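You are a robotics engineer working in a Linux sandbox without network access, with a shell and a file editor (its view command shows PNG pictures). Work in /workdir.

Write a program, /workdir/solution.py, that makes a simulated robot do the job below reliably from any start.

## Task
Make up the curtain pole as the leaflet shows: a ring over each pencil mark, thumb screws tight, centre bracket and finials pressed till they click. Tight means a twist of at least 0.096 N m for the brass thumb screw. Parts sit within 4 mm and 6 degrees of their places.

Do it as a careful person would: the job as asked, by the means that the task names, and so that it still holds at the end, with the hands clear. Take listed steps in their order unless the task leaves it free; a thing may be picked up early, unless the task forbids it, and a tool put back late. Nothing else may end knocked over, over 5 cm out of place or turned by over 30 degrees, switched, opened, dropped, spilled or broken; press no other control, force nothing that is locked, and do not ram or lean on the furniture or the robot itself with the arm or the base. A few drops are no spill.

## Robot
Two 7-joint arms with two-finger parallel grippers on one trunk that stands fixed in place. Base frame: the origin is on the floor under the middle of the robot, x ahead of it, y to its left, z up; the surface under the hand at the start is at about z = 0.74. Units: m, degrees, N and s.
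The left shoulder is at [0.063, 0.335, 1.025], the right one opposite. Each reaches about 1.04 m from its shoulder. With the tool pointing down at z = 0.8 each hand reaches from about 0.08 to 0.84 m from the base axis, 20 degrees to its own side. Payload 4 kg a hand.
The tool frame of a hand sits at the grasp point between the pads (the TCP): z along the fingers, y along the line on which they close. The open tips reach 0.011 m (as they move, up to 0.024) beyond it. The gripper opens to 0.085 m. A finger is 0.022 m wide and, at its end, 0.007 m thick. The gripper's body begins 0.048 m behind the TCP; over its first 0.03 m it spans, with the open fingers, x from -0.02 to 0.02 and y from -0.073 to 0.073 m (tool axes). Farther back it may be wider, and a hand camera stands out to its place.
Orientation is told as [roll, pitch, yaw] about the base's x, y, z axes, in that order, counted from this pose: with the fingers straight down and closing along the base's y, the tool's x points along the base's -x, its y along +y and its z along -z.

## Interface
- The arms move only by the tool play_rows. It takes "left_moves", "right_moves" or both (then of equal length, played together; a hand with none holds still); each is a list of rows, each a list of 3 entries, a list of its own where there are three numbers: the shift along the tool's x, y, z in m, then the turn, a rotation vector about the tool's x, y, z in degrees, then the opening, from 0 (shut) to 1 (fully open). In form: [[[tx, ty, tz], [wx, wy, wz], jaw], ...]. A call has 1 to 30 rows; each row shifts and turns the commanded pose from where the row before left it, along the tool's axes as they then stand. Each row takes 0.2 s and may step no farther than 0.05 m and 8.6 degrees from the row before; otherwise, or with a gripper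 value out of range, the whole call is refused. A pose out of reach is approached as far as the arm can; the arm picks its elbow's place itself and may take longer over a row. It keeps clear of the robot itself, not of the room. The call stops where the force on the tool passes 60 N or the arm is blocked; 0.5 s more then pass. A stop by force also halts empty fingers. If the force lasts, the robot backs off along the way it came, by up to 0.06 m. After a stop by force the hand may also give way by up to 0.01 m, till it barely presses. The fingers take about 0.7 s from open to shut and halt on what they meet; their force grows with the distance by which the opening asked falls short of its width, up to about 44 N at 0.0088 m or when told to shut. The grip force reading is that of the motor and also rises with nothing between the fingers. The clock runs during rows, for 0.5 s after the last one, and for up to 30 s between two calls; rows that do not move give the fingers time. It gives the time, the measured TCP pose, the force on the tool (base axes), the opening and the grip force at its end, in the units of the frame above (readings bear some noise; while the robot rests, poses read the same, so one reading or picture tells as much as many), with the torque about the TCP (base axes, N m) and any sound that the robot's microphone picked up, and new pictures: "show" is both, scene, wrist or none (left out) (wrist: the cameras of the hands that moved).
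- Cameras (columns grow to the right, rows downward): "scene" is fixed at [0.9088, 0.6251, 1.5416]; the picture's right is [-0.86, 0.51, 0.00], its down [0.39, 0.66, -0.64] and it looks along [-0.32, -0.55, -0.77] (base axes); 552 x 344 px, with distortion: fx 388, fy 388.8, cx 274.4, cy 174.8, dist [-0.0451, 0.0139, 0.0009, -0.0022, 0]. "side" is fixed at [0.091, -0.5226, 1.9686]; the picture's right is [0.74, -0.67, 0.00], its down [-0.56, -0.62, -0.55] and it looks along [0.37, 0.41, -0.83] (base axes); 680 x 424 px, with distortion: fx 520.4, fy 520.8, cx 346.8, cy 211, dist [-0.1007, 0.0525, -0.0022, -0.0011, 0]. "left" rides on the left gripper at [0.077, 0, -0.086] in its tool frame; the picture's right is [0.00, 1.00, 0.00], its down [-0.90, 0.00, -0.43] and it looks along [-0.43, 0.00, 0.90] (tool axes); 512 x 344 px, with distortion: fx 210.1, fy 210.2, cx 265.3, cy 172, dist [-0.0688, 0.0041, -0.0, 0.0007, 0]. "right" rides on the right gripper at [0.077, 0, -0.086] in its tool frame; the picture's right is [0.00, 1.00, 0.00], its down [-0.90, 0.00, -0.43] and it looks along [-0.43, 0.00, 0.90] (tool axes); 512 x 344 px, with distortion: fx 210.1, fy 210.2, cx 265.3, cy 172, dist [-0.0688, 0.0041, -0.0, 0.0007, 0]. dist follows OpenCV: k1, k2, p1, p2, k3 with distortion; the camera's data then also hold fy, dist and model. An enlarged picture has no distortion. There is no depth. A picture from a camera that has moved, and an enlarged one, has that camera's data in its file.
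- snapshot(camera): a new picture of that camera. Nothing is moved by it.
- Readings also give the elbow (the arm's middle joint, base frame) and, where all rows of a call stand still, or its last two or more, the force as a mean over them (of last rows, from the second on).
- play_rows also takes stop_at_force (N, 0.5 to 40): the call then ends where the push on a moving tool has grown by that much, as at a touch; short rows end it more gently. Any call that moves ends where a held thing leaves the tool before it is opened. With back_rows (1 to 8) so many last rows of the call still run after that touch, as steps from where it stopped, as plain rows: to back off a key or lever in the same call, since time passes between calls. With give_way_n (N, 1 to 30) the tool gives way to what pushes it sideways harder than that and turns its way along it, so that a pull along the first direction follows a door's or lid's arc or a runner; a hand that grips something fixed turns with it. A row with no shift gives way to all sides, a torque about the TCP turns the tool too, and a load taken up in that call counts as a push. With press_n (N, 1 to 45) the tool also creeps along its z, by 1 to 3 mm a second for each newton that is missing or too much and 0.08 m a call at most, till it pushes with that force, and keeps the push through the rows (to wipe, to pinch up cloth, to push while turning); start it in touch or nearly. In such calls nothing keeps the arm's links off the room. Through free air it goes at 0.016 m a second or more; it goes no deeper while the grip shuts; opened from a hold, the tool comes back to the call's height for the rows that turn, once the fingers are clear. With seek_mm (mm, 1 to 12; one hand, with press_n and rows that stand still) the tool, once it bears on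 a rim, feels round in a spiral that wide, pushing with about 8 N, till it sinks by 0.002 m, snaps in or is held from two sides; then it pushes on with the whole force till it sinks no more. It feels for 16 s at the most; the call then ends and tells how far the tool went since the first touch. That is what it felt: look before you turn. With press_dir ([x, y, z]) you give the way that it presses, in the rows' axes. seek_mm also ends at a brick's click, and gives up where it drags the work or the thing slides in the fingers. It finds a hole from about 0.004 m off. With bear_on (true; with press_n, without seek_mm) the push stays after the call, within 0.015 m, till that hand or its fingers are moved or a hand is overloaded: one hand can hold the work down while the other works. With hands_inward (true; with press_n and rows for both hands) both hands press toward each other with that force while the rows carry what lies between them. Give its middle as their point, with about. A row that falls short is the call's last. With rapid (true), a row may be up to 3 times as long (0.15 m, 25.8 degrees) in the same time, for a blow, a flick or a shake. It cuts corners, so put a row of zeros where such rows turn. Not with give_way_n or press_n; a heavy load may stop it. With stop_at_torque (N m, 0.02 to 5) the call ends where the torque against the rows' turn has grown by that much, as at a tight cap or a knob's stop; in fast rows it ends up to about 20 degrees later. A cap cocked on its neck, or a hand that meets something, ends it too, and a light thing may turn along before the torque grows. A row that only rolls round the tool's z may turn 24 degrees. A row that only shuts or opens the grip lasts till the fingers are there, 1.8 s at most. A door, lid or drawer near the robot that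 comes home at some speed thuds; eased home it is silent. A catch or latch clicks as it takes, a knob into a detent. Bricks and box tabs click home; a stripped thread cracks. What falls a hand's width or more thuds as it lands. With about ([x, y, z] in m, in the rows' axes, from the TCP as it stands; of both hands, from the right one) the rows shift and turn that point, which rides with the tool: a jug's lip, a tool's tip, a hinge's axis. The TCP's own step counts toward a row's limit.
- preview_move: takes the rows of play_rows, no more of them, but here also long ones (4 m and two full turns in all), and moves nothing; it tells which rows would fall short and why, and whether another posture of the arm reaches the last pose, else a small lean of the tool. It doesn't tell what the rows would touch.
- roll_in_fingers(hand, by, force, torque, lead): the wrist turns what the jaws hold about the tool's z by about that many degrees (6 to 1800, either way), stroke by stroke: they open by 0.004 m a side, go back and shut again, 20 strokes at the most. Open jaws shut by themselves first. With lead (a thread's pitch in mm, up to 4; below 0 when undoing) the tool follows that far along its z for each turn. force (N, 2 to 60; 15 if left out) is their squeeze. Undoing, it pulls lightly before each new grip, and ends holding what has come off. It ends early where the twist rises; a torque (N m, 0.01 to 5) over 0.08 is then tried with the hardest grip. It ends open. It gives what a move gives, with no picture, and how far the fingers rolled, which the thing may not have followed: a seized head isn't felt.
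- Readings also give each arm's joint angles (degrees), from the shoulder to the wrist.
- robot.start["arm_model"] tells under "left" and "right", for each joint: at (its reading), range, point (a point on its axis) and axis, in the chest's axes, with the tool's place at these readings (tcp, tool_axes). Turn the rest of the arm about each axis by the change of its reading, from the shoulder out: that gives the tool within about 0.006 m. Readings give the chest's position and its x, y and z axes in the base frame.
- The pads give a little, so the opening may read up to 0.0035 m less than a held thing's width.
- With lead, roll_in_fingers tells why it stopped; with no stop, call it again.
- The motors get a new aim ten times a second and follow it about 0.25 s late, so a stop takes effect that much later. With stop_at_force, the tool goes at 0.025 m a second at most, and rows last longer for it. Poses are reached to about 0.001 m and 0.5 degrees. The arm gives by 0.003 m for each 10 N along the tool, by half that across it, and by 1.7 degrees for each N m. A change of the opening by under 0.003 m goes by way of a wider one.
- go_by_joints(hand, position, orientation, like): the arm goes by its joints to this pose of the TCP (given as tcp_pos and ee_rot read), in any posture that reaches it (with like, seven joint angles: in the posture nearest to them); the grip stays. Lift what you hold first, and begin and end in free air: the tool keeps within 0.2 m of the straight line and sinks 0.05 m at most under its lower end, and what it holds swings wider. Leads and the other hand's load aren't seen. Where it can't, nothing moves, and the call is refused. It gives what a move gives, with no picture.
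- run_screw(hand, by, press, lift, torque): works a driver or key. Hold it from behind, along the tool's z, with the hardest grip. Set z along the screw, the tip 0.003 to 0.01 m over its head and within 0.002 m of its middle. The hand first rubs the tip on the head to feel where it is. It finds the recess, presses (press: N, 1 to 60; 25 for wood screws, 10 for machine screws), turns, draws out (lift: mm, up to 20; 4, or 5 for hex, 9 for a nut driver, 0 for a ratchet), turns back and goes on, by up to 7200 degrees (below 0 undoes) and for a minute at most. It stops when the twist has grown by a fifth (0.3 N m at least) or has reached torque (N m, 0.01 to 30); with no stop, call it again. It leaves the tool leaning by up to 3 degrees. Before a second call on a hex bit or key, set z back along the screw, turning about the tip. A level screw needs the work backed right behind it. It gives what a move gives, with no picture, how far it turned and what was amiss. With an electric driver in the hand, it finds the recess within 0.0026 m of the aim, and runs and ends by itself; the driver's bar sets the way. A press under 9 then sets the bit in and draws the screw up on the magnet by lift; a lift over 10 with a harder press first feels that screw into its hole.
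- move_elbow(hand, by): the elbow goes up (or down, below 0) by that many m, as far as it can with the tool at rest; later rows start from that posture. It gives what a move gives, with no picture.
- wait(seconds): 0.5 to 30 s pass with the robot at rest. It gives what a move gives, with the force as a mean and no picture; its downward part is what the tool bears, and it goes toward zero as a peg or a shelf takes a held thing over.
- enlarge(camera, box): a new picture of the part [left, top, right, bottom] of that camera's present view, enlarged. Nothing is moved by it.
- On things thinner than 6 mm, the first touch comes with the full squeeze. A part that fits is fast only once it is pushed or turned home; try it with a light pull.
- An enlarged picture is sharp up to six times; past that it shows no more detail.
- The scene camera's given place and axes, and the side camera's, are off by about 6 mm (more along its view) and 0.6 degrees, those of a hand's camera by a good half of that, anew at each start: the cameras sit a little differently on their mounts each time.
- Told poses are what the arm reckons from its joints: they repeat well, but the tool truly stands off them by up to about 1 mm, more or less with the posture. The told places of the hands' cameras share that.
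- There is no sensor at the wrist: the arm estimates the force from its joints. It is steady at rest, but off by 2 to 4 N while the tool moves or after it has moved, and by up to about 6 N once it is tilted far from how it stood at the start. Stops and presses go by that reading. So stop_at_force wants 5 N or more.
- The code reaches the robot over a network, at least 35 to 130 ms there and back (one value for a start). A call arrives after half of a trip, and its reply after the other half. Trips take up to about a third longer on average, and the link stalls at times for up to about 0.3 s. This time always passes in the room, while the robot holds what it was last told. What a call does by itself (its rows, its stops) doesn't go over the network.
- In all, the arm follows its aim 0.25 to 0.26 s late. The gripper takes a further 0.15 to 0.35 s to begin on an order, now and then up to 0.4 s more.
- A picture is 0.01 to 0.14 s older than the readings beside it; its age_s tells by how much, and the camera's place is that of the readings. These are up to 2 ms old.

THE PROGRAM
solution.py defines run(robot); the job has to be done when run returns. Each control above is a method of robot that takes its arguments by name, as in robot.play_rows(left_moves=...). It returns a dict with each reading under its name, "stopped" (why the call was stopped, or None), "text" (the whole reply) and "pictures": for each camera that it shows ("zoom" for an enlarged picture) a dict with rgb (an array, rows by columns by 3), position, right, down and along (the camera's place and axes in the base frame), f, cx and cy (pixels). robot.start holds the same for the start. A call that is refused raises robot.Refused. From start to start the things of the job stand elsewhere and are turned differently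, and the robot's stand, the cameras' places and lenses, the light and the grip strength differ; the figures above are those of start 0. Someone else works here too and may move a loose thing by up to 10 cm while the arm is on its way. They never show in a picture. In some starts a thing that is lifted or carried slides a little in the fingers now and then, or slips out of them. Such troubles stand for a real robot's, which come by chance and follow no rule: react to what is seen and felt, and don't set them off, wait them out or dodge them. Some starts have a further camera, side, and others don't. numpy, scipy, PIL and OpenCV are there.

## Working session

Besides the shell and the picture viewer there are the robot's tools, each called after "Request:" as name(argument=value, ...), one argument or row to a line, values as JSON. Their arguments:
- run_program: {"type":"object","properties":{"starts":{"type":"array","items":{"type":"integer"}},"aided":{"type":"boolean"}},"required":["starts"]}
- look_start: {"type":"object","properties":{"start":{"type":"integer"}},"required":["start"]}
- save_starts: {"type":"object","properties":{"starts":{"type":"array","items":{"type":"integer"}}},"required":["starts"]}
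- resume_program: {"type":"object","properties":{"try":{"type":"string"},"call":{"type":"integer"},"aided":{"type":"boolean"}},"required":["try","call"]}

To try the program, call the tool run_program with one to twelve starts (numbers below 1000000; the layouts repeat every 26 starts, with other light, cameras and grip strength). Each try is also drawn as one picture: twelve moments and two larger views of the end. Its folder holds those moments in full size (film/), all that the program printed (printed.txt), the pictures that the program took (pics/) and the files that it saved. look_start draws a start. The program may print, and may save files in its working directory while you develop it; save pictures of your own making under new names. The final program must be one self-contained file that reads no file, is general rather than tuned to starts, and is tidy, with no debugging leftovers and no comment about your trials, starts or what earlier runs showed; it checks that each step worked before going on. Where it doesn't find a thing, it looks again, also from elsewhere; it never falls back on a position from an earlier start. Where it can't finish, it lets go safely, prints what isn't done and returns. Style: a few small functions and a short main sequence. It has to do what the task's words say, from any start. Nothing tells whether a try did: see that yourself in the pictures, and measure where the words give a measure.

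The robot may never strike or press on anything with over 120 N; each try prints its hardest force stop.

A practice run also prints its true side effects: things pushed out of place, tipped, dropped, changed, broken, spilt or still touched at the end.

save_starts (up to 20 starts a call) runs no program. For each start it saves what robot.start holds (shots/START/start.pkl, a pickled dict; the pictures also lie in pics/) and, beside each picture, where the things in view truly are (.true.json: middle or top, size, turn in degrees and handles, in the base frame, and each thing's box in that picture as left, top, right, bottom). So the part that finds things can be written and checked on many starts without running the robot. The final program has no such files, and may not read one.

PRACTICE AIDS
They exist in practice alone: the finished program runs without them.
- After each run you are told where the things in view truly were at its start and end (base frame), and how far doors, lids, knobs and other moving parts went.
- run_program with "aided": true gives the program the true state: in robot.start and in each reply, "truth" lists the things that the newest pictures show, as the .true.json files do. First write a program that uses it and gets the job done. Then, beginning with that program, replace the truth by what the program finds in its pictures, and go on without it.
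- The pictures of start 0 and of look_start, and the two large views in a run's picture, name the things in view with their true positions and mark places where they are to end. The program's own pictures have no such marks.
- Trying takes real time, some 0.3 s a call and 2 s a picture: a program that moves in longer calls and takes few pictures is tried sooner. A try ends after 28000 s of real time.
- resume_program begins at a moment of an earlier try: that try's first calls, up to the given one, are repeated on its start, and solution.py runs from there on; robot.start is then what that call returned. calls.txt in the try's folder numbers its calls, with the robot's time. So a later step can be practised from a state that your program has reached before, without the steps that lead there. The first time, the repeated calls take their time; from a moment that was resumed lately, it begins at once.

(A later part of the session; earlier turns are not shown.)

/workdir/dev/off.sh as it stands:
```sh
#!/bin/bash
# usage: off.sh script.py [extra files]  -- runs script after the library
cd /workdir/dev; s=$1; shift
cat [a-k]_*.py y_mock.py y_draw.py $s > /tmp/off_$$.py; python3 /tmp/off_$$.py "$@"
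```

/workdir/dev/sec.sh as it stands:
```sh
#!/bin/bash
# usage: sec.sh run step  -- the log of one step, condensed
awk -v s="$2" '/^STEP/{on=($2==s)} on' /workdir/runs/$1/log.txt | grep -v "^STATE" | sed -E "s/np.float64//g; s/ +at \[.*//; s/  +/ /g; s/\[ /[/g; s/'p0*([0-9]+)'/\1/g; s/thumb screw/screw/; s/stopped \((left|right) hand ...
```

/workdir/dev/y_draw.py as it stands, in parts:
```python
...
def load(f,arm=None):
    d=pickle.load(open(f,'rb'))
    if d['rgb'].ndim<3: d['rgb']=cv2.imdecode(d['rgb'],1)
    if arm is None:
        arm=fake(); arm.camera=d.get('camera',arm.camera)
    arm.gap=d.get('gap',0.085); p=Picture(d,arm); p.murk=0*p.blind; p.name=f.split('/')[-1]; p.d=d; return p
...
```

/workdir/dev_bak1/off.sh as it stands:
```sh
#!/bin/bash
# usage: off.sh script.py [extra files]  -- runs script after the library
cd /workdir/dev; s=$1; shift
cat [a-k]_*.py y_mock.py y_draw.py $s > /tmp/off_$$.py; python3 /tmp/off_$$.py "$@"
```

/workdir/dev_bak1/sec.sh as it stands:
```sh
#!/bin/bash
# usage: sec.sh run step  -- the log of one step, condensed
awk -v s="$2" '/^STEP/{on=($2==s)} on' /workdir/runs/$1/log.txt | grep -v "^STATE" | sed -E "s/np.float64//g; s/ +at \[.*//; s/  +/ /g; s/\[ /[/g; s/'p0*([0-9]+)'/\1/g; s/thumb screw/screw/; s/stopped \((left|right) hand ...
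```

```bash
cd /workdir/dev; cat > /tmp/an2.py <<'EOF'
import pickle,numpy as np
np.set_printoptions(precision=2,suppress=True,linewidth=200)
R=pickle.load(open('/tmp/bench.pkl','rb'))
for r,n,out in R:
    if any((np.hypot(*(o[:3,:2]-o[o[:,2].argmax(),:2]).T)>0.8).any() or o[:,2].max()<0.8 or abs(o[o[:,2].argmax(),0])>0.8 for o in out.values()):
        print(r,n)
        for k in ('warm','m7','m5'): print('   ',k,' | '.join('%.1f %.1f q%.2f'%tuple(x[:3]) for x in out[k]),out[k][0,3])
EOF
python3 /tmp/an2.py
```

```text
031_start157 652
    warm 0.1 -0.0 q0.85 | 0.1 -0.1 q0.82 | 0.0 -0.0 q0.89 | -5.9 -0.0 q0.94 287.0
    m7 -0.0 -0.0 q0.87 | -0.0 -0.1 q0.84 | -0.1 -0.0 q0.90 | -5.9 -0.0 q0.96 287.0
    m5 -0.1 -0.0 q0.88 | -0.1 -0.0 q0.84 | -0.2 -0.0 q0.90 | -5.9 -0.0 q0.97 286.0
031_start160 80
    warm -0.0 -0.0 q1.00 | -0.0 0.0 q1.00 | 0.0 0.0 q1.00 | -0.0 -0.0 q1.00 259.0
    m7 0.0 0.0 q1.00 | 0.1 0.0 q1.00 | 0.0 0.0 q1.00 | 0.0 0.0 q1.00 259.0
    m5 0.1 0.0 q0.99 | 0.1 0.0 q0.99 | 0.1 0.0 q0.98 | 0.1 0.0 q0.99 259.0
031_start160 305
    warm -0.0 0.0 q0.95 | 5.8 -0.0 q0.88 | -0.0 -0.0 q0.95 | -5.0 -0.0 q0.67 288.0
    m7 -0.1 0.0 q1.00 | -0.0 0.0 q0.99 | -0.1 -0.0 q1.00 | -5.0 -0.0 q0.67 289.0
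    m5 -0.1 0.0 q1.00 | -0.0 0.0 q0.99 | -0.1 -0.0 q1.00 | -0.1 0.0 q1.00 289.0
031_start160 552
    warm -0.1 0.0 q0.74 | 0.1 -0.0 q0.79 | -0.1 0.0 q0.56 | -5.9 0.0 q0.38 191.0
    m7 -0.1 -0.0 q0.81 | -0.0 -0.0 q0.85 | -0.2 -0.0 q0.61 | -5.9 -0.0 q0.47 187.0
    m5 -0.1 -0.0 q0.81 | -0.1 -0.0 q0.86 | -0.2 -0.0 q0.62 | -6.3 -0.0 q0.60 188.0
031_start167 482
    warm 0.0 0.0 q0.19 | 5.9 0.0 q0.96 | -3.4 0.0 q0.17 | -6.4 0.0 q0.15 377.0
    m7 0.0 0.0 q0.20 | 5.9 0.0 q0.97 | -3.4 0.0 q0.18 | -6.3 0.0 q0.16 377.0
    m5 0.0 0.0 q0.21 | 5.9 0.0 q0.97 | -3.4 0.0 q0.18 | -6.2 0.0 q0.16 377.0
031_start167 691
    warm 0.4 -1.3 q0.18 | 3.9 -0.1 q0.66 | -1.9 -1.5 q0.16 | -5.1 -0.2 q0.05 97.0
    m7 0.4 -1.3 q0.17 | 3.9 0.3 q0.64 | -2.0 -1.4 q0.13 | -5.0 -0.3 q0.05 96.0
    m5 3.8 -1.4 q0.78 | 3.9 0.3 q0.64 | -2.0 -1.4 q0.13 | -5.4 0.1 q0.05 95.0
031_start168 93
    warm -0.0 0.0 q1.00 | -0.0 0.0 q1.00 | -0.0 0.0 q1.00 | -6.6 -0.0 q0.38 240.0
    m7 0.2 -0.0 q0.93 | 0.3 -0.1 q0.96 | 0.2 -0.1 q0.95 | -6.6 -0.0 q0.38 241.0
    m5 0.3 -0.1 q0.88 | 0.4 -0.1 q0.88 | 0.3 -0.1 q0.88 | -6.6 -0.0 q0.38 243.0
031_start168 663
    warm 0.1 -0.1 q0.94 | 0.1 -0.1 q0.91 | -0.1 -0.0 q0.94 | -4.7 0.0 q0.34 133.0
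    m7 0.3 -0.1 q0.72 | 1.6 0.0 q0.68 | 0.3 -0.1 q0.76 | -4.8 0.1 q0.35 135.0
    m5 1.6 -0.0 q0.69 | 1.6 0.0 q0.68 | 0.3 -0.1 q0.69 | -4.8 0.1 q0.35 137.0
031_start168 723
    warm 0.0 0.1 q0.95 | 0.1 0.1 q0.96 | -0.1 0.0 q0.92 | -4.3 -0.0 q0.52 174.0
    m7 -0.0 0.0 q0.80 | 0.1 0.1 q0.81 | -0.1 -0.0 q0.79 | -4.0 -0.1 q0.40 174.0
    m5 -0.0 -0.0 q0.77 | 0.1 0.0 q0.74 | -0.1 -0.1 q0.77 | -4.1 -0.2 q0.33 174.0
```

```bash
cd /workdir/dev; ./sec.sh 031_start167 13 | grep -v "fit \(ring\|screw\|pole\|finial\)" | cut -c1-200 | sed -n '14,75p'; grep ALLTRUE ../runs/031_start167/log.txt | tail -4 | sed 's/), (/\n/g' | grep "bracket\|batten\|pole"
```

```text
 #479 751.3 go l0 [0.6749 0.2209 0.9899] [0.2 19.8 104.6] F [-1.1 1.0 -1.5] g 0.026 25.7 [-15, 47, -38, 58, 10, 74, 62] 
 #480 752.6 go l0 [0.6953 0.2206 0.8864] [0.0 20.1 104.5] F [1.4 1.5 -1.0] g 0.026 26.2 [-15, 54, -36, 63, 11, 62, 64] 
 fit end bracket [481] d=[0.96 0.04 0.96] r=[-0.14 -0.07 -0.05] q=0.77 n=65
 fit end bracket [481] d=[0.61 -0.02 1.84] r=[-0.2 1.56 -0.16] q=0.80 n=64
 fit batten [482] d=[0. -1.04 0.04] r=[-0. -0. 0.03] q=0.20 n=377
 fit batten [482] d=[6.02 -0.97 0.29] r=[-0. -0. -0.03] q=0.94 n=377
 #483 754.5 pl r1 [0.6003 -0.3799 1.0399] [0.3 22.0 -179.8] F [0.37 -1.59 0.21] g 0.0299 0.0 
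 #484 759.0 go r0 [0.732 -0.2594 0.9432] [27.2 -35.3 -60.2] F [0.0 -2.0 0.6] g 0.0299 0.2 [-2, 40, -30, 92, 81, 41, 52] 
 #485 763.5 go r0 [0.6826 0.0431 0.87] [-54.8 2.4 104.4] F [0.1 -1.8 1.7] g 0.0299 0.0 [41, 48, 1, 97, 126, 27, 127] 
 fit half pole [486, 487] d=[-0.15 -0.25 -0.31] r=[-0.13 -0. -0.27] q=0.96 n=214
 #488 764.8 pl r3 [0.7308 0.0537 0.8353] [-54.8 2.4 104.4] F [0.5 -1.2 0.7] g 0.0299 0.0 
 #489 766.0 pl r1 [0.7305 0.0537 0.8351] [-54.8 2.2 104.3] F [1.18 -1.56 1.12] g 0.0161 24.8 
 #490 766.8 pl r1 [0.7304 0.053 0.8375] [-54.6 -0.2 104.6] F [0.1 -2.9 -0.3] g 0.0156 25.3 
 fit half pole [491, 492] d=[0.08 -0.02 0.03] r=[-0.13 -0. -0.07] q=0.77 n=166
 fit half pole [493, 494] d=[0.08 -0. 0.04] r=[-0.02 -0. -0.03] q=0.76 n=168
 fit half pole [495, 496] d=[0.04 -0.01 0. ] r=[-0.11 -0. 0.06] q=0.79 n=166
 #497 768.2 pl l2 [0.7008 0.2233 0.8479] [0.0 20.2 104.5] F [-0.5 0.6 -0.4] g 0.026 25.8 
 #498 769.1 pl l1 [0.7045 0.208 0.8487] [0.0 20.1 104.5] F [-0.3 0.2 0.4] g 0.026 26.0 
 fit end bracket [499] d=[0.37 -0.01 0.3 ] r=[0. -0.03 -0. ] q=0.68 n=40
 fit end bracket [499] d=[0.7 -0.06 0.33] r=[0.09 1.2 -0.16] q=0.97 n=40
 fit batten [500] d=[0.11 -0.22 0.04] r=[-0. -0. 0.05] q=1.00 n=327
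 #501 770.0 pl l1 [0.7048 0.208 0.848] [0.2 19.6 104.6] F [-0.8 0.5 0.4] g 0.026 25.0 
 #502 771.8 pl l5 {'stop_at_force': 6} [0.7045 0.2077 0.8442] [-0.3 19.4 104.3] F [-0.7 0.4 2.6] g 0.026 25.2 stopped in row 5 (left hand): the force on the tool changed by as much as was asked; the c
 #503 774.8 pl l11 {'stop_at_force': 10} [0.7134 0.1731 0.8452] [0.0 18.6 104.4] F [-1.0 0.6 1.1] g 0.0255 25.9 stopped in row 11 (left hand): the force on the tool changed by as much as was asked; th
 fit batten [504] d=[1.02 -2.94 -0. ] r=[0. -0. -0.13] q=0.99 n=235
 #505 776.5 pl l5 [0.7072 0.2041 0.8451] [0.1 19.4 104.2] F [1.8 -0.5 4.1] g 0.0255 26.1 
 #506 777.2 pl l1 [0.7064 0.2075 0.845] [0.3 19.1 104.3] F [1.1 0.2 1.0] g 0.0255 25.8 
 fit end bracket [507] d=[0.85 -0.04 0.66] r=[0.02 -0.18 -0.04] q=0.95 n=38
 fit end bracket [507] d=[0.83 -0.05 0.37] r=[0.11 -2.15 -0.22] q=1.00 n=38
 fit batten [508] d=[0.45 -0.02 0.01] r=[0. 0. -0.02] q=1.00 n=342
 #509 778.2 pl l1 [0.7066 0.2061 0.8494] [-0.3 18.8 104.1] F [0.0 0.7 0.4] g 0.0255 25.8 
 #510 779.1 pl l1 [0.7063 0.2067 0.8486] [0.0 19.4 103.8] F [-0.7 0.6 0.3] g 0.0255 25.6 
 #511 780.9 pl l5 {'stop_at_force': 6} [0.7066 0.2063 0.8452] [-0.4 19.2 103.7] F [-0.1 0.4 1.8] g 0.0255 25.8 stopped in row 5 (left hand): the force on the tool changed by as much as was asked; the 
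 #512 783.9 pl l11 {'stop_at_force': 10} [0.7154 0.1704 0.8449] [0.3 18.6 104.3] F [-0.2 1.1 1.3] g 0.026 25.6 stopped in row 11 (left hand): the force on the tool changed by as much as was asked; the
 fit batten [513] d=[0.58 -1.43 0.06] r=[-0. -0. -0.08] q=0.98 n=243
 #514 785.6 pl l5 [0.7082 0.2051 0.845] [-0.2 19.9 104.2] F [1.2 0.0 2.9] g 0.026 26.1 
 #515 786.3 pl l1 [0.7073 0.2055 0.8473] [-0.1 19.7 104.1] F [0.5 1.0 -0.7] g 0.026 25.4 
 fit end bracket [516] d=[-0.17 -0.02 -0.16] r=[0.01 -0.01 -0.02] q=0.82 n=39
 fit end bracket [516] d=[-0.23 -0.02 -0.5 ] r=[0.04 -1.95 -0.06] q=0.87 n=39
 fit batten [517] d=[0.43 0.04 0.06] r=[-0. -0. -0.02] q=1.00 n=335
 #518 787.3 pl l1 [0.7086 0.2061 0.849] [0.0 19.2 104.2] F [0.6 1.0 -0.3] g 0.026 25.7 
 #519 788.0 pl l1 [0.7076 0.2051 0.8484] [0.0 19.2 104.2] F [0.8 0.7 0.6] g 0.026 25.6 
 #520 789.9 pl l6 {'stop_at_force': 6} [0.7081 0.2056 0.8449] [-0.1 19.7 104.1] F [0.1 -0.2 1.5] g 0.026 25.3 stopped in row 6 (left hand): the force on the tool changed by as much as was asked; the c
 #521 792.8 pl l11 {'stop_at_force': 10} [0.7163 0.171 0.8445] [0.1 19.3 104.2] F [-0.8 1.9 -0.3] g 0.0255 25.4 stopped in row 11 (left hand): the force on the tool changed by as much as was asked; th
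 fit batten [522] d=[0.09 -0.8 -0.01] r=[0. -0. -0.06] q=0.97 n=259
 #523 794.5 pl l5 [0.7088 0.2047 0.8448] [0.0 19.4 103.7] F [0.9 1.7 -0.1] g 0.0255 26.1 
TROUBLE left end bracket the end bracket does not go into its shoe ['fit_end_bracket:1857']
ALLTRUE [('batten', [0.765, -0.031, 0.758], -76.0, 0), ('pole', [0.739, 0.077, 0.83], -166.0, 90), ('bracket', [0.657, -0.583, 0.779], 0.0, 0), ('pole', [0.791, -0.139, 0.827], 23.0, 92), ('bracket', 
 #526 797.6 pl l8 {'stop_at_force': 15} [0.6948 0.2199 0.8866] [-0.2 19.8 104.6] F [-2.8 -0.2 0.5] g 0.0255 25.6 
 #527 798.7 pl r1 [0.7341 0.0496 0.8376] [-54.9 -0.4 103.8] F [1.02 -1.92 0.27] g 0.0255 0.0 
 #528 801.3 pl r6 {'stop_at_force': 15} [0.6934 0.0394 0.8661] [-54.8 -0.4 103.8] F [2.6 -0.9 0.6] g 0.0255 0.0 
 #529 803.9 go r0 [0.6732 0.0389 0.9896] [-54.7 -0.2 104.0] F [0.5 -0.7 -0.8] g 0.0255 0.1 [40, 35, 0, 95, 95, 21, 159] 
 #530 808.7 go r0 [0.6988 -0.2631 1.015] [24.2 -34.7 -55.6] F [1.7 -1.5 0.7] g 0.0255 0.0 [8, 27, -12, 92, 52, 35, 78] 
 #531 813.4 go r0 [0.6003 -0.3797 1.0402] [0.3 22.1 -179.9] F [0.6 -2.9 0.6] g 0.0255 0.1 [-24, 20, -24, 90, 9, 50, -2] 
 #532 814.8 go l0 [0.6739 0.2199 0.9905] [-0.1 19.6 104.7] F [0.1 0.6 -0.2] g 0.0255 25.7 [-11, 44, -27, 59, 0, 73, 67] 
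 #533 821.3 go l0 [0.5999 -0.0199 1.0304] [0.0 24.9 179.9] F [0.1 1.8 0.5] g 0.0255 25.5 [41, 33, 1, 69, 18, 60, -46] 
 #535 822.9 go l0 [0.5997 0.1199 1.0303] [0.1 24.9 179.9] F [-1.0 -0.2 -0.1] g 0.0255 25.7 [27, 23, 0, 86, 14, 50, -34] 
 #537 824.7 go l0 [0.5996 0.2602 1.0306] [0.1 24.9 180.0] F [-0.6 0.6 0.7] g 0.0255 26.0 [9, 17, -1, 95, 6, 44, -13] 
 #539 826.9 go l0 [0.5999 0.3997 1.0298] [0.1 24.9 180.0] F [-0.6 -0.9 0.9] g 0.0255 26.1 [-12, 17, -2, 94, -5, 44, 13] 
 #541 828.0 go l0 [0.5999 0.3799 1.0404] [-0.2 22.1 179.8] F [-0.4 -0.1 0.6] g 0.0255 25.4 [-8, 18, -2, 91, -2, 50, 8] 
 #542 830.9 go r0 [0.6003 -0.1003 1.0301] [0.1 24.9 179.8] F [0.1 -1.8 1.9] g 0.0255 0.1 [16, 26, -20, 84, 27, 54, -46] 
 #544 832.7 go r0 [0.5994 -0.24 1.0305] [-0.1 25.1 180.0] F [1.1 -0.7 0.4] g 0.0255 0.1 [-7, 20, -26, 94, 21, 46, -28] 
ALLTRUE [('batten', [0.765, -0.031, 0.758], -76.0, 0
'pole', [0.739, 0.077, 0.83], -166.0, 90
'bracket', [0.657, -0.583, 0.779], 0.0, 0
'pole', [0.791, -0.139, 0.827], 23.0, 92
'bracket', [0.71, 0.205, 0.806], -76.0, 17
'bracket', [0.765, -0.031, 0.805], -76.0, 0
ALLTRUE [('batten', [0.765, -0.031, 0.758], -76.0, 0
'pole', [0.741, 0.077, 0.828], 134.0, 92
'bracket', [0.657, -0.583, 0.779], 0.0, 0
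'pole', [0.791, -0.139, 0.827], 23.0, 92
'bracket', [0.651, 0.098, 0.779], -120.0, 0
'bracket', [0.765, -0.031, 0.805], -76.0, 0
ALLTRUE [('batten', [0.768, -0.034, 0.758], -77.0, 0
'pole', [0.742, 0.074, 0.83], -112.0, 90
'bracket', [0.657, -0.583, 0.779], 0.0, 0
'pole', [0.793, -0.141, 0.827], 23.0, 92
'bracket', [0.713, 0.202, 0.806], -78.0, 12
'bracket', [0.768, -0.034, 0.805], -77.0, 0
ALLTRUE [('batten', [0.773, -0.047, 0.758], -78.0, 0
'pole', [0.751, 0.063, 0.827], 22.0, 92
'bracket', [0.657, -0.583, 0.779], 0.0, 0
'pole', [0.796, -0.155, 0.827], 22.0, 92
'bracket', [0.721, 0.182, 0.804], 103.0, 1
'bracket', [0.773, -0.047, 0.805], -78.0, 0
```

```bash
cd /workdir/dev; ./sec.sh 031_start167 13 | grep -A75 "grip 7" | grep -v "fit \(ring\|screw\|pole\|finial\)" | cut -c1-170 | sed -n '18,60p'; S=1.2 C=2 ./off.sh y_all.txt 031_start167 500 504 691 687 2>&1 | tail -1
```

```text
 #687 1064.4 go l0 [0.6741 0.2136 0.9204] [17.4 25.0 135.5] F [-0.6 0.4 -0.1] g 0.014 25.6 [-20, 52, -37, 67, -2, 61, 46] 
 #688 1068.0 go l0 [0.681 0.2276 0.99] [0.0 62.0 103.9] F [-3.4 0.4 1.0] g 0.014 26.0 [-39, 58, -49, 73, -26, 57, 100] 
 #689 1069.4 go l0 [0.7017 0.2275 0.8479] [-0.1 62.0 103.7] F [-2.2 0.7 2.4] g 0.014 26.0 [-35, 71, -42, 70, -28, 52, 113] 
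 fit end bracket [690] d=[0.67 0.28 0.9 ] r=[0.07 -0.47 0.3 ] q=0.74 n=80
 fit end bracket [690] d=[0.33 0.12 2.48] r=[0.11 -0.45 0.61] q=0.94 n=65
 fit batten [691] d=[0.38 -1.47 0.01] r=[-0. -0. 0.03] q=0.08 n=97
 fit batten [691] d=[4.32 -2.96 -0.08] r=[0. 0. -0.04] q=0.80 n=95
 #692 1070.6 pl r1 [0.6003 -0.3799 1.0398] [-0.1 22.0 179.9] F [0.91 -2.05 0.9] g 0.0296 0.1 
 #693 1074.5 go r0 [0.7179 -0.3096 0.9693] [22.6 -40.0 -61.2] F [0.7 -2.3 1.8] g 0.0296 0.1 [7, 34, -12, 93, 70, 38, 60] 
 #694 1078.4 go r0 [0.6895 0.0341 0.8718] [-55.0 0.1 103.7] F [0.8 -2.4 0.8] g 0.0296 0.0 [39, 48, 0, 98, 130, 26, 122] 
 fit half pole [695, 696] d=[0.01 -0.01 0. ] r=[-0.32 0. 0.86] q=0.54 n=160
 #697 1079.6 pl r3 [0.7362 0.0447 0.8373] [-54.9 0.2 104.6] F [1.1 -0.9 1.3] g 0.0296 0.0 
 #698 1081.0 pl r1 [0.7364 0.0446 0.8373] [-54.9 0.2 104.6] F [0.69 -1.36 1.18] g 0.0161 26.1 
 #699 1081.7 pl r1 [0.7366 0.0447 0.8373] [-54.8 0.2 104.2] F [-0.6 -2.0 1.2] g 0.0156 25.4 
 fit half pole [700, 701] d=[-0. 0. 0.04] r=[0.1 0. 0.35] q=0.50 n=101
 fit half pole [702, 703] d=[-0.01 -0.01 0.03] r=[0.27 0. 0.42] q=0.56 n=104
 #704 1082.8 pl r1 [0.7367 0.0448 0.8374] [-54.5 0.1 103.9] F [-1.5 -3.5 1.5] g 0.0156 25.9 
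 #705 1083.5 pl r1 [0.7366 0.0451 0.8373] [-55.0 0.5 103.3] F [-2.7 -4.0 -0.2] g 0.0161 26.3 
 fit half pole [706, 707] d=[0.03 0.01 0.06] r=[-0.09 0. 0.32] q=0.50 n=105
 #708 1084.6 pl l2 [0.704 0.227 0.8091] [1.9 62.3 104.8] F [-2.5 1.5 2.8] g 0.014 26.2 
 #709 1085.3 pl l1 [0.7072 0.2123 0.8092] [1.9 62.2 105.0] F [-2.7 1.9 0.9] g 0.014 25.9 
 fit end bracket [710] d=[-0.01 -0.06 -0.18] r=[-0.03 0.13 -0.06] q=0.92 n=53
 fit end bracket [710] d=[0.23 -0.03 -0.58] r=[-0.09 0.48 -0.11] q=0.91 n=56
 fit batten [711] d=[0.27 -0.18 -0.12] r=[0. 0. -0.1] q=0.95 n=135
 #712 1086.3 pl l1 [0.708 0.2111 0.8092] [1.5 62.7 104.0] F [-2.4 0.9 1.6] g 0.014 25.6 
 #713 1088.3 pl l5 {'stop_at_force': 6} [0.7082 0.2109 0.8048] [1.2 62.3 103.7] F [-2.3 1.2 2.8] g 0.014 25.7 stopped in row 5 (left hand): the force on the tool changed 
 #714 1090.2 pl l11 {'stop_at_force': 10} [0.712 0.1987 0.8049] [2.0 62.4 104.9] F [-2.3 0.2 1.6] g 0.014 26.0 stopped in row 7 (left hand): the force on the tool changed
 fit batten [715] d=[1.73 -5.32 -0.07] r=[0. 0. -0.24] q=0.84 n=141
 #716 1091.3 pl l2 [0.7102 0.2073 0.8049] [1.9 62.4 104.3] F [-1.2 0.3 2.5] g 0.014 25.9 
 #717 1092.0 pl l1 [0.7099 0.2071 0.8077] [2.1 62.3 104.4] F [-2.0 0.5 0.2] g 0.014 25.3 
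 fit end bracket [718] d=[-0.5 0.07 -0.3 ] r=[0.03 0.32 0.07] q=0.96 n=54
 fit end bracket [718] d=[-0.21 0.03 -0.13] r=[0.05 1.35 0.15] q=0.98 n=54
 fit batten [719] d=[0.25 -0.51 -0.11] r=[0. 0. -0.12] q=0.91 n=139
 #720 1093.0 pl l1 [0.7109 0.2066 0.8091] [2.4 61.8 104.7] F [-2.4 0.7 0.2] g 0.014 25.6 
 #721 1093.7 pl l1 [0.7114 0.2055 0.8085] [2.4 61.9 104.7] F [-2.7 1.2 0.5] g 0.014 25.9 
 #722 1094.5 pl l1 [0.7124 0.2065 0.8084] [2.4 61.9 104.7] F [-2.5 1.1 1.1] g 0.014 25.7 
 #723 1096.4 pl l6 {'stop_at_force': 6} [0.7116 0.2065 0.8049] [2.3 61.9 104.6] F [-2.5 0.9 3.2] g 0.014 25.6 stopped in row 6 (left hand): the force on the tool changed 
 #724 1098.3 pl l11 {'stop_at_force': 10} [0.7146 0.1943 0.8049] [2.0 61.7 104.6] F [-2.7 0.6 1.1] g 0.014 25.9 stopped in row 7 (left hand): the force on the tool change
 fit batten [725] d=[1.13 -4.3 -0.06] r=[0. 0. -0.25] q=0.89 n=140
 #726 1099.1 pl l1 [0.7135 0.2028 0.8051] [2.6 62.4 104.2] F [-2.9 0.8 1.4] g 0.014 26.1 
 #727 1100.0 pl l1 [0.7137 0.2023 0.8091] [2.6 62.3 104.1] F [-2.6 1.2 0.4] g 0.014 25.5 
 fit end bracket [728] d=[-0.06 0.1 -0.29] r=[0.04 0.25 0.1 ] q=0.91 n=55
 fit end bracket [728] d=[0.35 0.05 -0.35] r=[0.07 1.35 0.2 ] q=0.91 n=55
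FileNotFoundError: [Errno 2] No such file or directory: '/workdir/runs/031_start167/p0687.pkl'
```

```bash
cd /workdir/dev; S=1 C=3 ./off.sh y_all.txt 031_start167 495 496 504 706 707 715 2>&1 | tail -1; ls ../runs/031_start167/film | head -20
```

```text
00_0s.png
01_74s.png
02_144s.png
03_185s.png
04_260s.png
05_395s.png
06_536s.png
07_650s.png
08_724s.png
09_837s.png
10_964s.png
11_1105s.png
```

View /workdir/pics/m2.png

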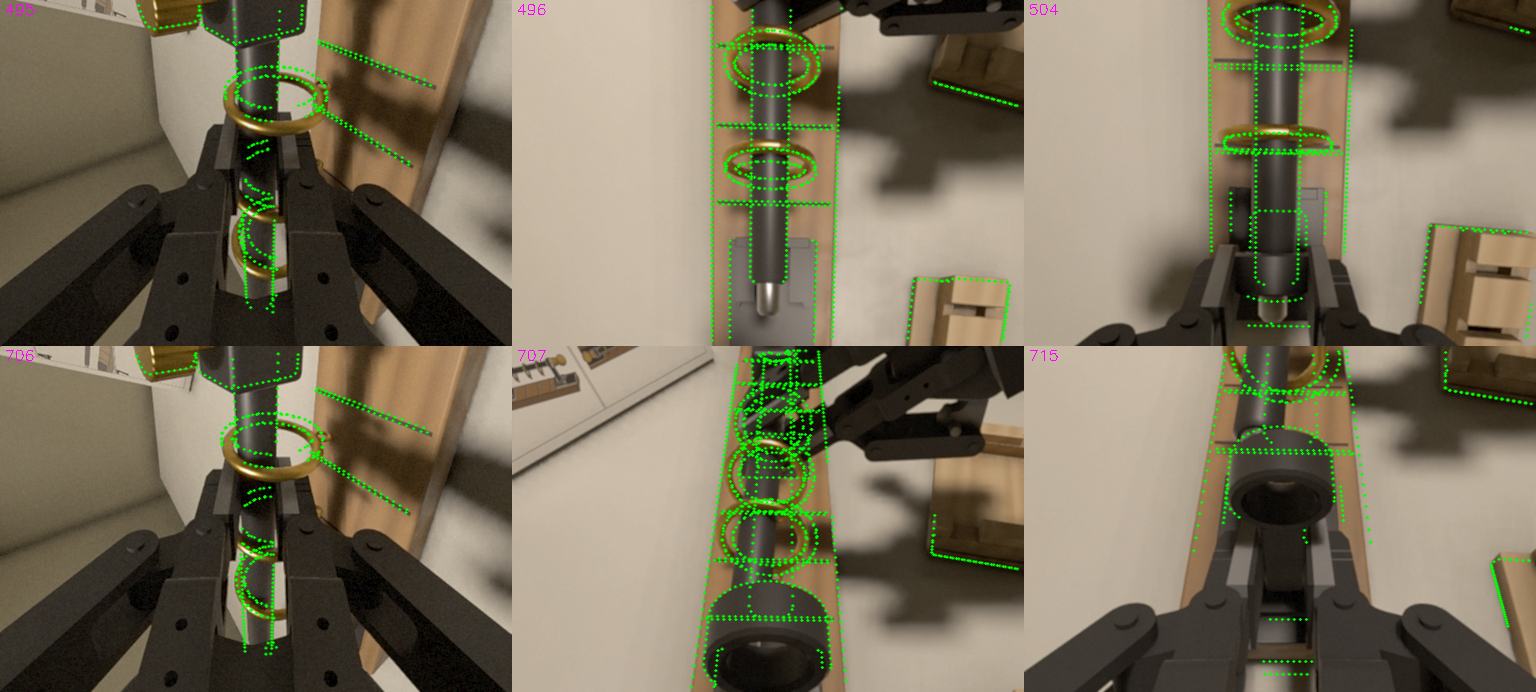

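```bash
cd /workdir/runs; for d in 029_* 030_* 031_*; do echo "$d steps: $(grep -c '^STEP' $d/log.txt) $(grep '^STEP' $d/log.txt | tail -1)"; grep "^TROUBLE" $d/log.txt | grep -v "fell short" | cut -c1-110 | sed 's/^/     /'; done; ls 031_start168 | grep -v "^p0" | tr '\n' ' '; tail -5 031_start168/printed.txt; ls ..; ls ../shots | head -50 | tr '\n' ' '
```

```text
029_start130 steps: 18 STEP 17 clearing the hands
029_start131 steps: 14 STEP 13 left end bracket
     TROUBLE left ring 1 the batten is not where it was ['hang_ring:1654']
     TROUBLE left end bracket the end bracket is not in its place ['fit_end_bracket:1722', 'check_place:1460']
     TROUBLE left end bracket no end bracket that can be brought to its place ['fit_end_bracket:1702', 'fetch:1374'
     TROUBLE left end bracket no end bracket that can be brought to its place ['fit_end_bracket:1702', 'fetch:1374'
029_start134 steps: 4 STEP 3 left half pole
     TROUBLE left half pole the half pole is not in its place ['fit_pole:1545']
     TROUBLE left half pole no half pole that can be brought to its place ['fit_pole:1541', 'fetch:1374', 'plan:190
     TROUBLE left half pole no half pole that can be brought to its place ['fit_pole:1541', 'fetch:1374', 'plan:190
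029_start138 steps: 7 STEP 6 right thumb screw
     TROUBLE right thumb screw stopped (right hand): the held thing left the tool; the commanded pose is now the me
     TROUBLE right thumb screw the thumb screw is not in its hole ['fit_screw:1642', 'tighten_screw:1621', 'see_kno
     TROUBLE right thumb screw the thumb screw does not get tight ['fit_screw:1642', 'tighten_screw:1638']
030_start131 steps: 0 
031_start157 steps: 16 STEP 15 left finial
     TROUBLE left finial the finial is not in its place ['fit_finial:1882', 'confirm:1594']
031_start160 steps: 14 STEP 13 left end bracket
     TROUBLE left end bracket the batten is not where it was ['fit_end_bracket:1854', 'fetch:1429', 'check_batten:9
     TROUBLE left end bracket the batten is not where it was ['fit_end_bracket:1854', 'fetch:1429', 'check_batten:9
     TROUBLE left end bracket the batten is not where it was ['fit_end_bracket:1854', 'fetch:1429', 'check_batten:9
     TROUBLE left end bracket the batten is not where it was ['fit_end_bracket:1854', 'fetch:1429', 'check_batten:9
031_start167 steps: 14 STEP 13 left end bracket
     TROUBLE left end bracket the end bracket does not go into its shoe ['fit_end_bracket:1857']
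     TROUBLE left end bracket the end bracket is not where it was ['fit_end_bracket:1854', 'fetch:1425', 'carry:135
     TROUBLE left end bracket the end bracket does not go into its shoe ['fit_end_bracket:1857']
     TROUBLE left end bracket the end bracket does not go into its shoe ['fit_end_bracket:1857']
031_start168 steps: 17 STEP 16 right finial
     TROUBLE right end bracket stopped (right hand): the held thing left the tool; the commanded pose is now the me
     TROUBLE right end bracket the batten is not where it was ['fit_end_bracket:1854', 'fetch:1429', 'check_batten:
calls.txt film film.png fits.pkl log.txt pics printed.txt solution.py state_0.pkl state_1.pkl state_10.pkl state_11.pkl state_12.pkl state_13.pkl state_14.pkl state_15.pkl state_16.pkl state_2.pkl state_3.pkl state_4.pkl state_5.pkl state_6.pkl state_7.pkl state_8.pkl state_9.pkl state_trouble132.pkl state_trouble201.pkl state_trouble525.pkl state_trouble560.pkl state_trouble670.pkl state_trouble732.pkl state_trouble770.pkl state_trouble807.pkl state_trouble844.pkl TROUBLE right finial the left hand fell short
TROUBLE right finial the left hand fell short
TROUBLE right finial the left hand fell short
TROUBLE right finial the left hand fell short
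NOT DONE right finial
__pycache__
dev
dev_bak1
pics
runs
shots
solution.py
start0
0 1 10 11 12 13 14 15 16 17 18 19 2 20 21 22 23 24 25 3 4 5 6 7 8 9 
```

```bash
cd /workdir/runs; grep "TRUE batten" 029_start130/log.txt | tail -1 | sed 's/), (/\n/g'; tail -30 029_start130/printed.txt | cut -c1-300; python3 - <<'EOF'
import json,glob
for n in (0,1,2,3):
    f=glob.glob(f'/workdir/shots/{n}/pics/*scene*.true.json')
    d=json.load(open(f[0]))
    things=d if isinstance(d,list) else d.get('things',d)
    print(n,[(t['yaw'],t['tilt']) for t in things if 'ring' in t['name']])
print([t for t in things if 'ring' in t['name']][0])
print(d.keys() if isinstance(d,dict) else '')
EOF
```

```text
      TRUE batten [0.791, 0.045, 0.758] -90.0 [('f pole', [1.0, 110.0, 89.0], 88.0, 90
'racket', [1.0, 196.0, 63.0], 0.0, 0
'f pole', [0.0, -111.0, 89.0], -89.0, 90
'racket', [0.0, -196.0, 63.0], -1.0, 0
'n ring', [0.0, 64.0, 79.0], 2.0, 5
'n ring', [-1.0, 107.0, 79.0], 2.0, 11
'n ring', [-1.0, 151.0, 78.0], 0.0, 11
'n ring', [-2.0, -152.0, 78.0], 2.0, 6
'n ring', [-2.0, -108.0, 78.0], 1.0, 5
'n ring', [-1.0, -63.0, 79.0], 0.0, 4
'racket', [0.0, 0.0, 65.0], 0.0, 0
' screw', [0.0, -20.0, 109.0], -39.0, 0
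'finial', [2.0, 230.0, 89.0], -90.0, 90
' screw', [1.0, 20.0, 109.0], -81.0, 0
'finial', [-1.0, -230.0, 89.0], -90.0, 90)] True
0 [(-91.0, 0), (-91.0, 0), (-91.0, 0), (-91.0, 0), (-91.0, 0), (-91.0, 0)]
1 [(-87.0, 0), (-87.0, 0), (-87.0, 0), (-87.0, 0), (-87.0, 0), (-87.0, 0)]
2 [(-88.0, 0), (-88.0, 0), (-88.0, 0), (-88.0, 0), (-88.0, 0), (-88.0, 0)]
3 [(-86.0, 0), (-86.0, 0), (-86.0, 0), (-86.0, 0), (-86.0, 0), (-86.0, 0)]
{'name': 'brass curtain ring', 'centre': [0.642, 0.213, 0.778], 'size': [0.005, 0.043, 0.049], 'yaw': -86.0, 'tilt': 0, 'foot_top_z': [0.754, 0.803]}
dict_keys(['time_s', 'things'])
```

View /workdir/runs/029_start130/film.png

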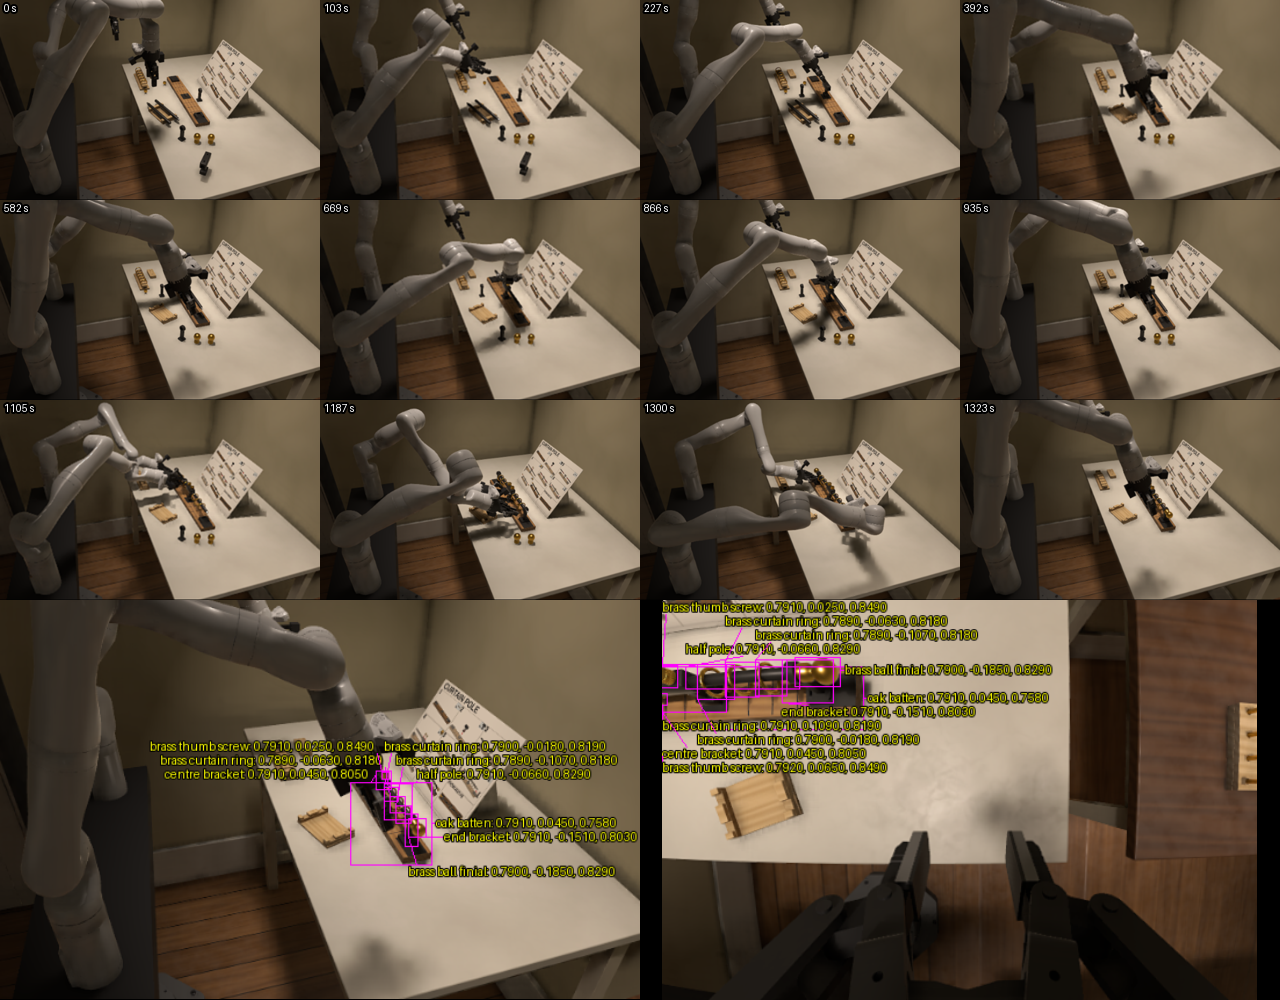

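```bash
cd /workdir/runs; for r in 029_start130 031_start157 031_start168; do echo $r; grep "TRUE batten" $r/log.txt | python3 -c "
import sys,re
for l in sys.stdin:
    m=re.findall(r\"'n ring', \[([-\d.]+), ([-\d.]+), ([-\d.]+)\], ([-\d.]+), (\d+)\",l)
    p=re.findall(r\"'f pole', \[([-\d.]+), ([-\d.]+), ([-\d.]+)\], ([-\d.]+), (\d+)\",l)
    if m: print('  ',' '.join('y%4.0f x%4.1f t%2s'%(float(a[1]),float(a[0]),a[4]) for a in sorted(m,key=lambda a:-float(a[1]))),'| poles',[(a[0],a[3]) for a in sorted(p,key=lambda a:-float(a[1]))])
"; done; cd ../dev; ./sec.sh 031_start157 8 | cut -c1-150
```

```text
029_start130
   y  64 x 1.0 t 4 | poles [('4.0', '78.0'), ('0.0', '-81.0')]
   y 107 x 2.0 t11 y  64 x 1.0 t 4 | poles [('4.0', '78.0'), ('0.0', '-81.0')]
   y 152 x 3.0 t 9 y 107 x 2.0 t11 y  64 x 1.0 t 4 | poles [('4.0', '79.0'), ('0.0', '-81.0')]
   y 152 x 3.0 t10 y 107 x 2.0 t11 y  64 x 1.0 t 4 y -63 x-1.0 t 5 | poles [('4.0', '78.0'), ('1.0', '-80.0')]
   y 152 x 3.0 t10 y 107 x 2.0 t11 y  64 x 1.0 t 4 y -63 x-1.0 t 5 y-107 x-1.0 t 5 | poles [('4.0', '78.0'), ('0.0', '-80.0')]
   y 152 x 3.0 t10 y 107 x 2.0 t11 y  64 x 1.0 t 4 y -63 x-1.0 t 5 y-107 x-1.0 t 5 y-152 x-1.0 t 6 | poles [('4.0', '78.0'), ('0.0', '-80.0')]
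   y 153 x-1.0 t10 y 109 x-2.0 t11 y  65 x-1.0 t 5 y -63 x 0.0 t 4 y-107 x 0.0 t 5 y-152 x-1.0 t 6 | poles [('0.0', '89.0'), ('1.0', '-80.0')]
   y 153 x-1.0 t10 y 109 x-2.0 t12 y  65 x-1.0 t 5 y -63 x-1.0 t 4 y-107 x-1.0 t 5 y-152 x-2.0 t 6 | poles [('0.0', '89.0'), ('0.0', '-89.0')]
   y 151 x-1.0 t11 y 107 x-1.0 t11 y  64 x 0.0 t 5 y -63 x-1.0 t 4 y-107 x-1.0 t 5 y-152 x-2.0 t 6 | poles [('1.0', '88.0'), ('0.0', '-89.0')]
   y 151 x-1.0 t11 y 107 x-1.0 t11 y  64 x 0.0 t 5 y -63 x-1.0 t 4 y-108 x-2.0 t 5 y-152 x-2.0 t 6 | poles [('1.0', '88.0'), ('0.0', '-89.0')]
   y 151 x-1.0 t11 y 107 x-1.0 t11 y  64 x 0.0 t 5 y -63 x-1.0 t 4 y-108 x-2.0 t 5 y-152 x-2.0 t 6 | poles [('1.0', '88.0'), ('0.0', '-89.0')]
031_start157
   y  65 x 0.1 t 2 | poles [('-1.1', '88.0'), ('-1.9', '-82.0')]
   y 108 x-0.1 t 0 y  65 x 0.1 t 2 | poles [('-0.1', '87.0'), ('-1.9', '-82.0')]
   y 152 x 0.7 t 6 y 108 x-0.1 t 0 y  64 x 0.1 t 2 | poles [('-0.1', '87.0'), ('-1.9', '-82.0')]
   y 152 x 0.7 t 6 y 108 x-0.1 t 0 y  64 x 0.1 t 2 y -64 x-2.1 t10 | poles [('-0.1', '87.0'), ('-0.9', '-82.0')]
   y 152 x 0.7 t 6 y 108 x-0.1 t 0 y  64 x 0.1 t 2 y -64 x-2.1 t10 y-107 x-2.9 t15 | poles [('-0.1', '87.0'), ('-0.9', '-81.0')]
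   y 152 x 0.7 t 6 y 108 x-0.1 t 0 y  64 x 0.1 t 2 y -64 x-2.1 t11 y-107 x-2.9 t15 y-152 x-2.7 t15 | poles [('-0.1', '87.0'), ('-0.9', '-81.0')]
   y 152 x 0.7 t 7 y 108 x-0.1 t 1 y  64 x 0.1 t 4 y -64 x-2.1 t11 y-108 x-2.9 t15 y-152 x-3.7 t15 | poles [('-0.1', '-90.0'), ('-0.9', '-81.0')]
   y 152 x 0.7 t 6 y 108 x-0.1 t 1 y  64 x 0.1 t 4 y -64 x-1.1 t11 y-107 x-0.9 t15 y-152 x-0.7 t15 | poles [('-0.1', '-90.0'), ('1.1', '-89.0')]
031_start168
   y  64 x-1.6 t 7 | poles [('-1.3', '88.0'), ('0.3', '-80.0')]
   y 108 x-0.7 t 0 y  64 x-1.6 t 7 | poles [('-1.3', '88.0'), ('0.3', '-80.0')]
   y 152 x-3.0 t 7 y 108 x-0.7 t 1 y  65 x-1.4 t 6 | poles [('-1.3', '88.0'), ('0.3', '-80.0')]
   y 152 x-3.0 t 7 y 108 x-0.7 t 1 y  65 x-1.4 t 6 y -64 x 0.7 t 1 | poles [('-1.3', '88.0'), ('0.3', '-80.0')]
   y 152 x-3.0 t 7 y 108 x-0.7 t 1 y  65 x-1.4 t 6 y -64 x 0.7 t 1 y-108 x 1.7 t 6 | poles [('-1.3', '88.0'), ('0.3', '-80.0')]
   y 152 x-3.0 t 7 y 108 x-0.7 t 1 y  65 x-1.4 t 6 y -64 x 0.7 t 1 y-107 x 1.9 t 5 y-152 x 3.0 t 8 | poles [('-1.3', '88.0'), ('0.3', '-80.0')]
   y 152 x-3.0 t 8 y 108 x-0.7 t 0 y  64 x-1.6 t 6 y -64 x 0.7 t 1 y-108 x 1.7 t 5 y-152 x 3.0 t 8 | poles [('-1.3', '-90.0'), ('0.3', '-80.0')]
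   y 152 x-3.0 t 8 y 108 x-0.7 t 0 y  64 x-2.6 t 6 y -64 x-0.5 t 1 y-108 x 0.7 t 5 y-152 x 0.8 t 7 | poles [('-1.3', '-90.0'), ('-0.9', '-89.0')]
   y 152 x-3.0 t 8 y 108 x-0.7 t 0 y  64 x-1.6 t 6 y -65 x 0.4 t 1 y-108 x 0.7 t 5 y-152 x 1.8 t 7 | poles [('-0.3', '-90.0'), ('0.1', '-89.0')]
STEP 8 left ring 2
 PLAN ring left grip 4 2.7 direct
 #313 585.1 go r0 [0.5998 -0.3803 1.0401] [0.2 22.1 179.9] F [0.7 -0.3 -2.9] g 0.0127 0.0 [-37, 24, -44, 90, 22, 52, -12] 
 #314 589.1 go l0 [0.5165 0.088 0.869] [-0.1 17.8 -176.1] F [0.8 3.0 2.8] g 0.0 20.1 [35, 31, 1, 104, 20, 33, -54] 
 #315 590.6 pl l1 [0.5166 0.088 0.8699] [-0.1 17.8 -176.1] F [0.15 1.7 2.35] g 0.0504 0.0 
 fit ring [316] d=[1.06 -0.14 -0.16] r=[-0.88 -0.01 -1.71] q=0.97 n=195
 #317 592.2 pl l1 [0.5166 0.0881 0.8698] [-0.1 17.8 -176.1] F [0.44 1.82 1.85] g 0.0196 0.1 
 #318 593.6 pl l4 [0.54 0.0908 0.8028] [0.9 18.1 -177.6] F [0.0 1.6 2.7] g 0.0196 0.0 
 fit ring [319] d=[0.04 0.13 -0.11] r=[-1.34 -0.02 0.43] q=0.91 n=217
 #320 594.7 pl l1 [0.539 0.0905 0.8029] [1.7 18.1 -177.4] F [1.6 1.7 2.5] g 0.0196 0.1 
 #321 595.5 pl l1 [0.5391 0.0908 0.8021] [2.1 17.8 -176.8] F [0.2 1.8 1.9] g 0.0196 0.1 
 #322 596.8 pl l1 [0.539 0.0909 0.8019] [2.1 17.7 -176.8] F [0.14 1.84 2.4] g 0.0048 22.8 
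 fit ring [323] d=[0.17 0.02 0.08] r=[-0.16 -0.03 0.82] q=0.95 n=164
 #324 598.4 pl l4 [0.539 0.0911 0.8621] [2.1 17.7 -176.7] F [0.6 2.4 0.0] g 0.0048 22.5 
 #325 601.7 go l0 [0.7197 0.0701 0.9892] [0.1 18.2 -179.1] F [-0.6 1.6 1.0] g 0.0048 22.3 [21, 48, -11, 48, 17, 69, -32] 
 #326 603.2 go l0 [0.7399 0.0703 0.8825] [0.0 18.0 -179.0] F [0.0 2.0 3.3] g 0.0048 22.7 [20, 55, -11, 53, 20, 57, -34] 
 fit ring [327] d=[0.24 0.48 0.17] r=[-0.08 -0.08 -0.15] q=0.96 n=192
 fit ring [327] d=[0.48 0.49 0.68] r=[-0.18 -1.46 -0.19] q=0.95 n=192
 fit batten [328] d=[-0.5 -0.83 0.2 ] r=[-0.01 0. 0.07] q=0.93 n=541
 #329 604.8 pl l2 [0.7386 0.0697 0.8422] [-0.3 17.7 -179.6] F [0.3 2.3 2.1] g 0.0048 22.7 
 #330 607.2 pl l9 [0.7407 -0.0626 0.8466] [-0.7 17.7 179.9] F [0.2 2.2 1.0] g 0.0048 22.5 
 fit batten [331] d=[0.96 0.45 -0.15] r=[-0. -0. -0.08] q=0.99 n=413
 #332 608.3 pl l1 [0.742 -0.0616 0.8407] [-0.6 17.8 180.0] F [-1.3 1.9 1.4] g 0.0048 22.6 
 #333 609.1 pl l1 [0.7423 -0.0618 0.8393] [-0.6 17.9 180.0] F [-0.5 2.6 4.2] g 0.0048 22.5 
 #334 610.7 pl l1 [0.7424 -0.0619 0.8384] [-0.6 17.9 -180.0] F [-0.07 2.05 2.71] g 0.0127 0.1 
 #335 611.9 pl l3 [0.7239 -0.0621 0.8939] [-0.6 17.8 180.0] F [0.9 3.1 1.9] g 0.0127 0.1 
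 #336 615.5 go l0 [0.6004 0.3807 1.0402] [0.1 21.9 -179.7] F [1.7 1.1 1.7] g 0.0127 0.1 [-24, 20, -24, 90, 9, 50, -2] 
 #337 621.9 go r0 [0.6919 -0.0638 0.889] [-0.2 54.8 -179.2] F [-1.4 0.8 -3.4] g 0.0127 0.0 [5, 56, -50, 102, 122, 61, -121] 
 fit batten [338] d=[-1.15 0.25 -0.06] r=[0. -0. 0.] q=1.00 n=261
 fit ring [339] d=[0.4 -0.47 0.08] r=[-0.18 0. 0.99] q=1.00 n=221
 PLACE ring True [0.4 -0.5 0.1] 1.0
 TRUE batten [0.775, -0.169, 0.758] 91.0 [('f pole', [-0.1, 111.0, 87.0], 87.0, 92), ('f pole', [-1.9, -110.0, 87.0], -82.0, 92), ('n ring', [0.1, 65.
```

```bash
cd /workdir/dev; grep -B1 "PLACE ring" ../runs/031_start157/log.txt | grep -o "p0[0-9]*" | tr '\n' ' '; ./off.sh y_plain.txt 031_start157 338 339 331 327 319 692
```

```text
p0311 p0339 p0365 p0392 p0422 p0452 
```

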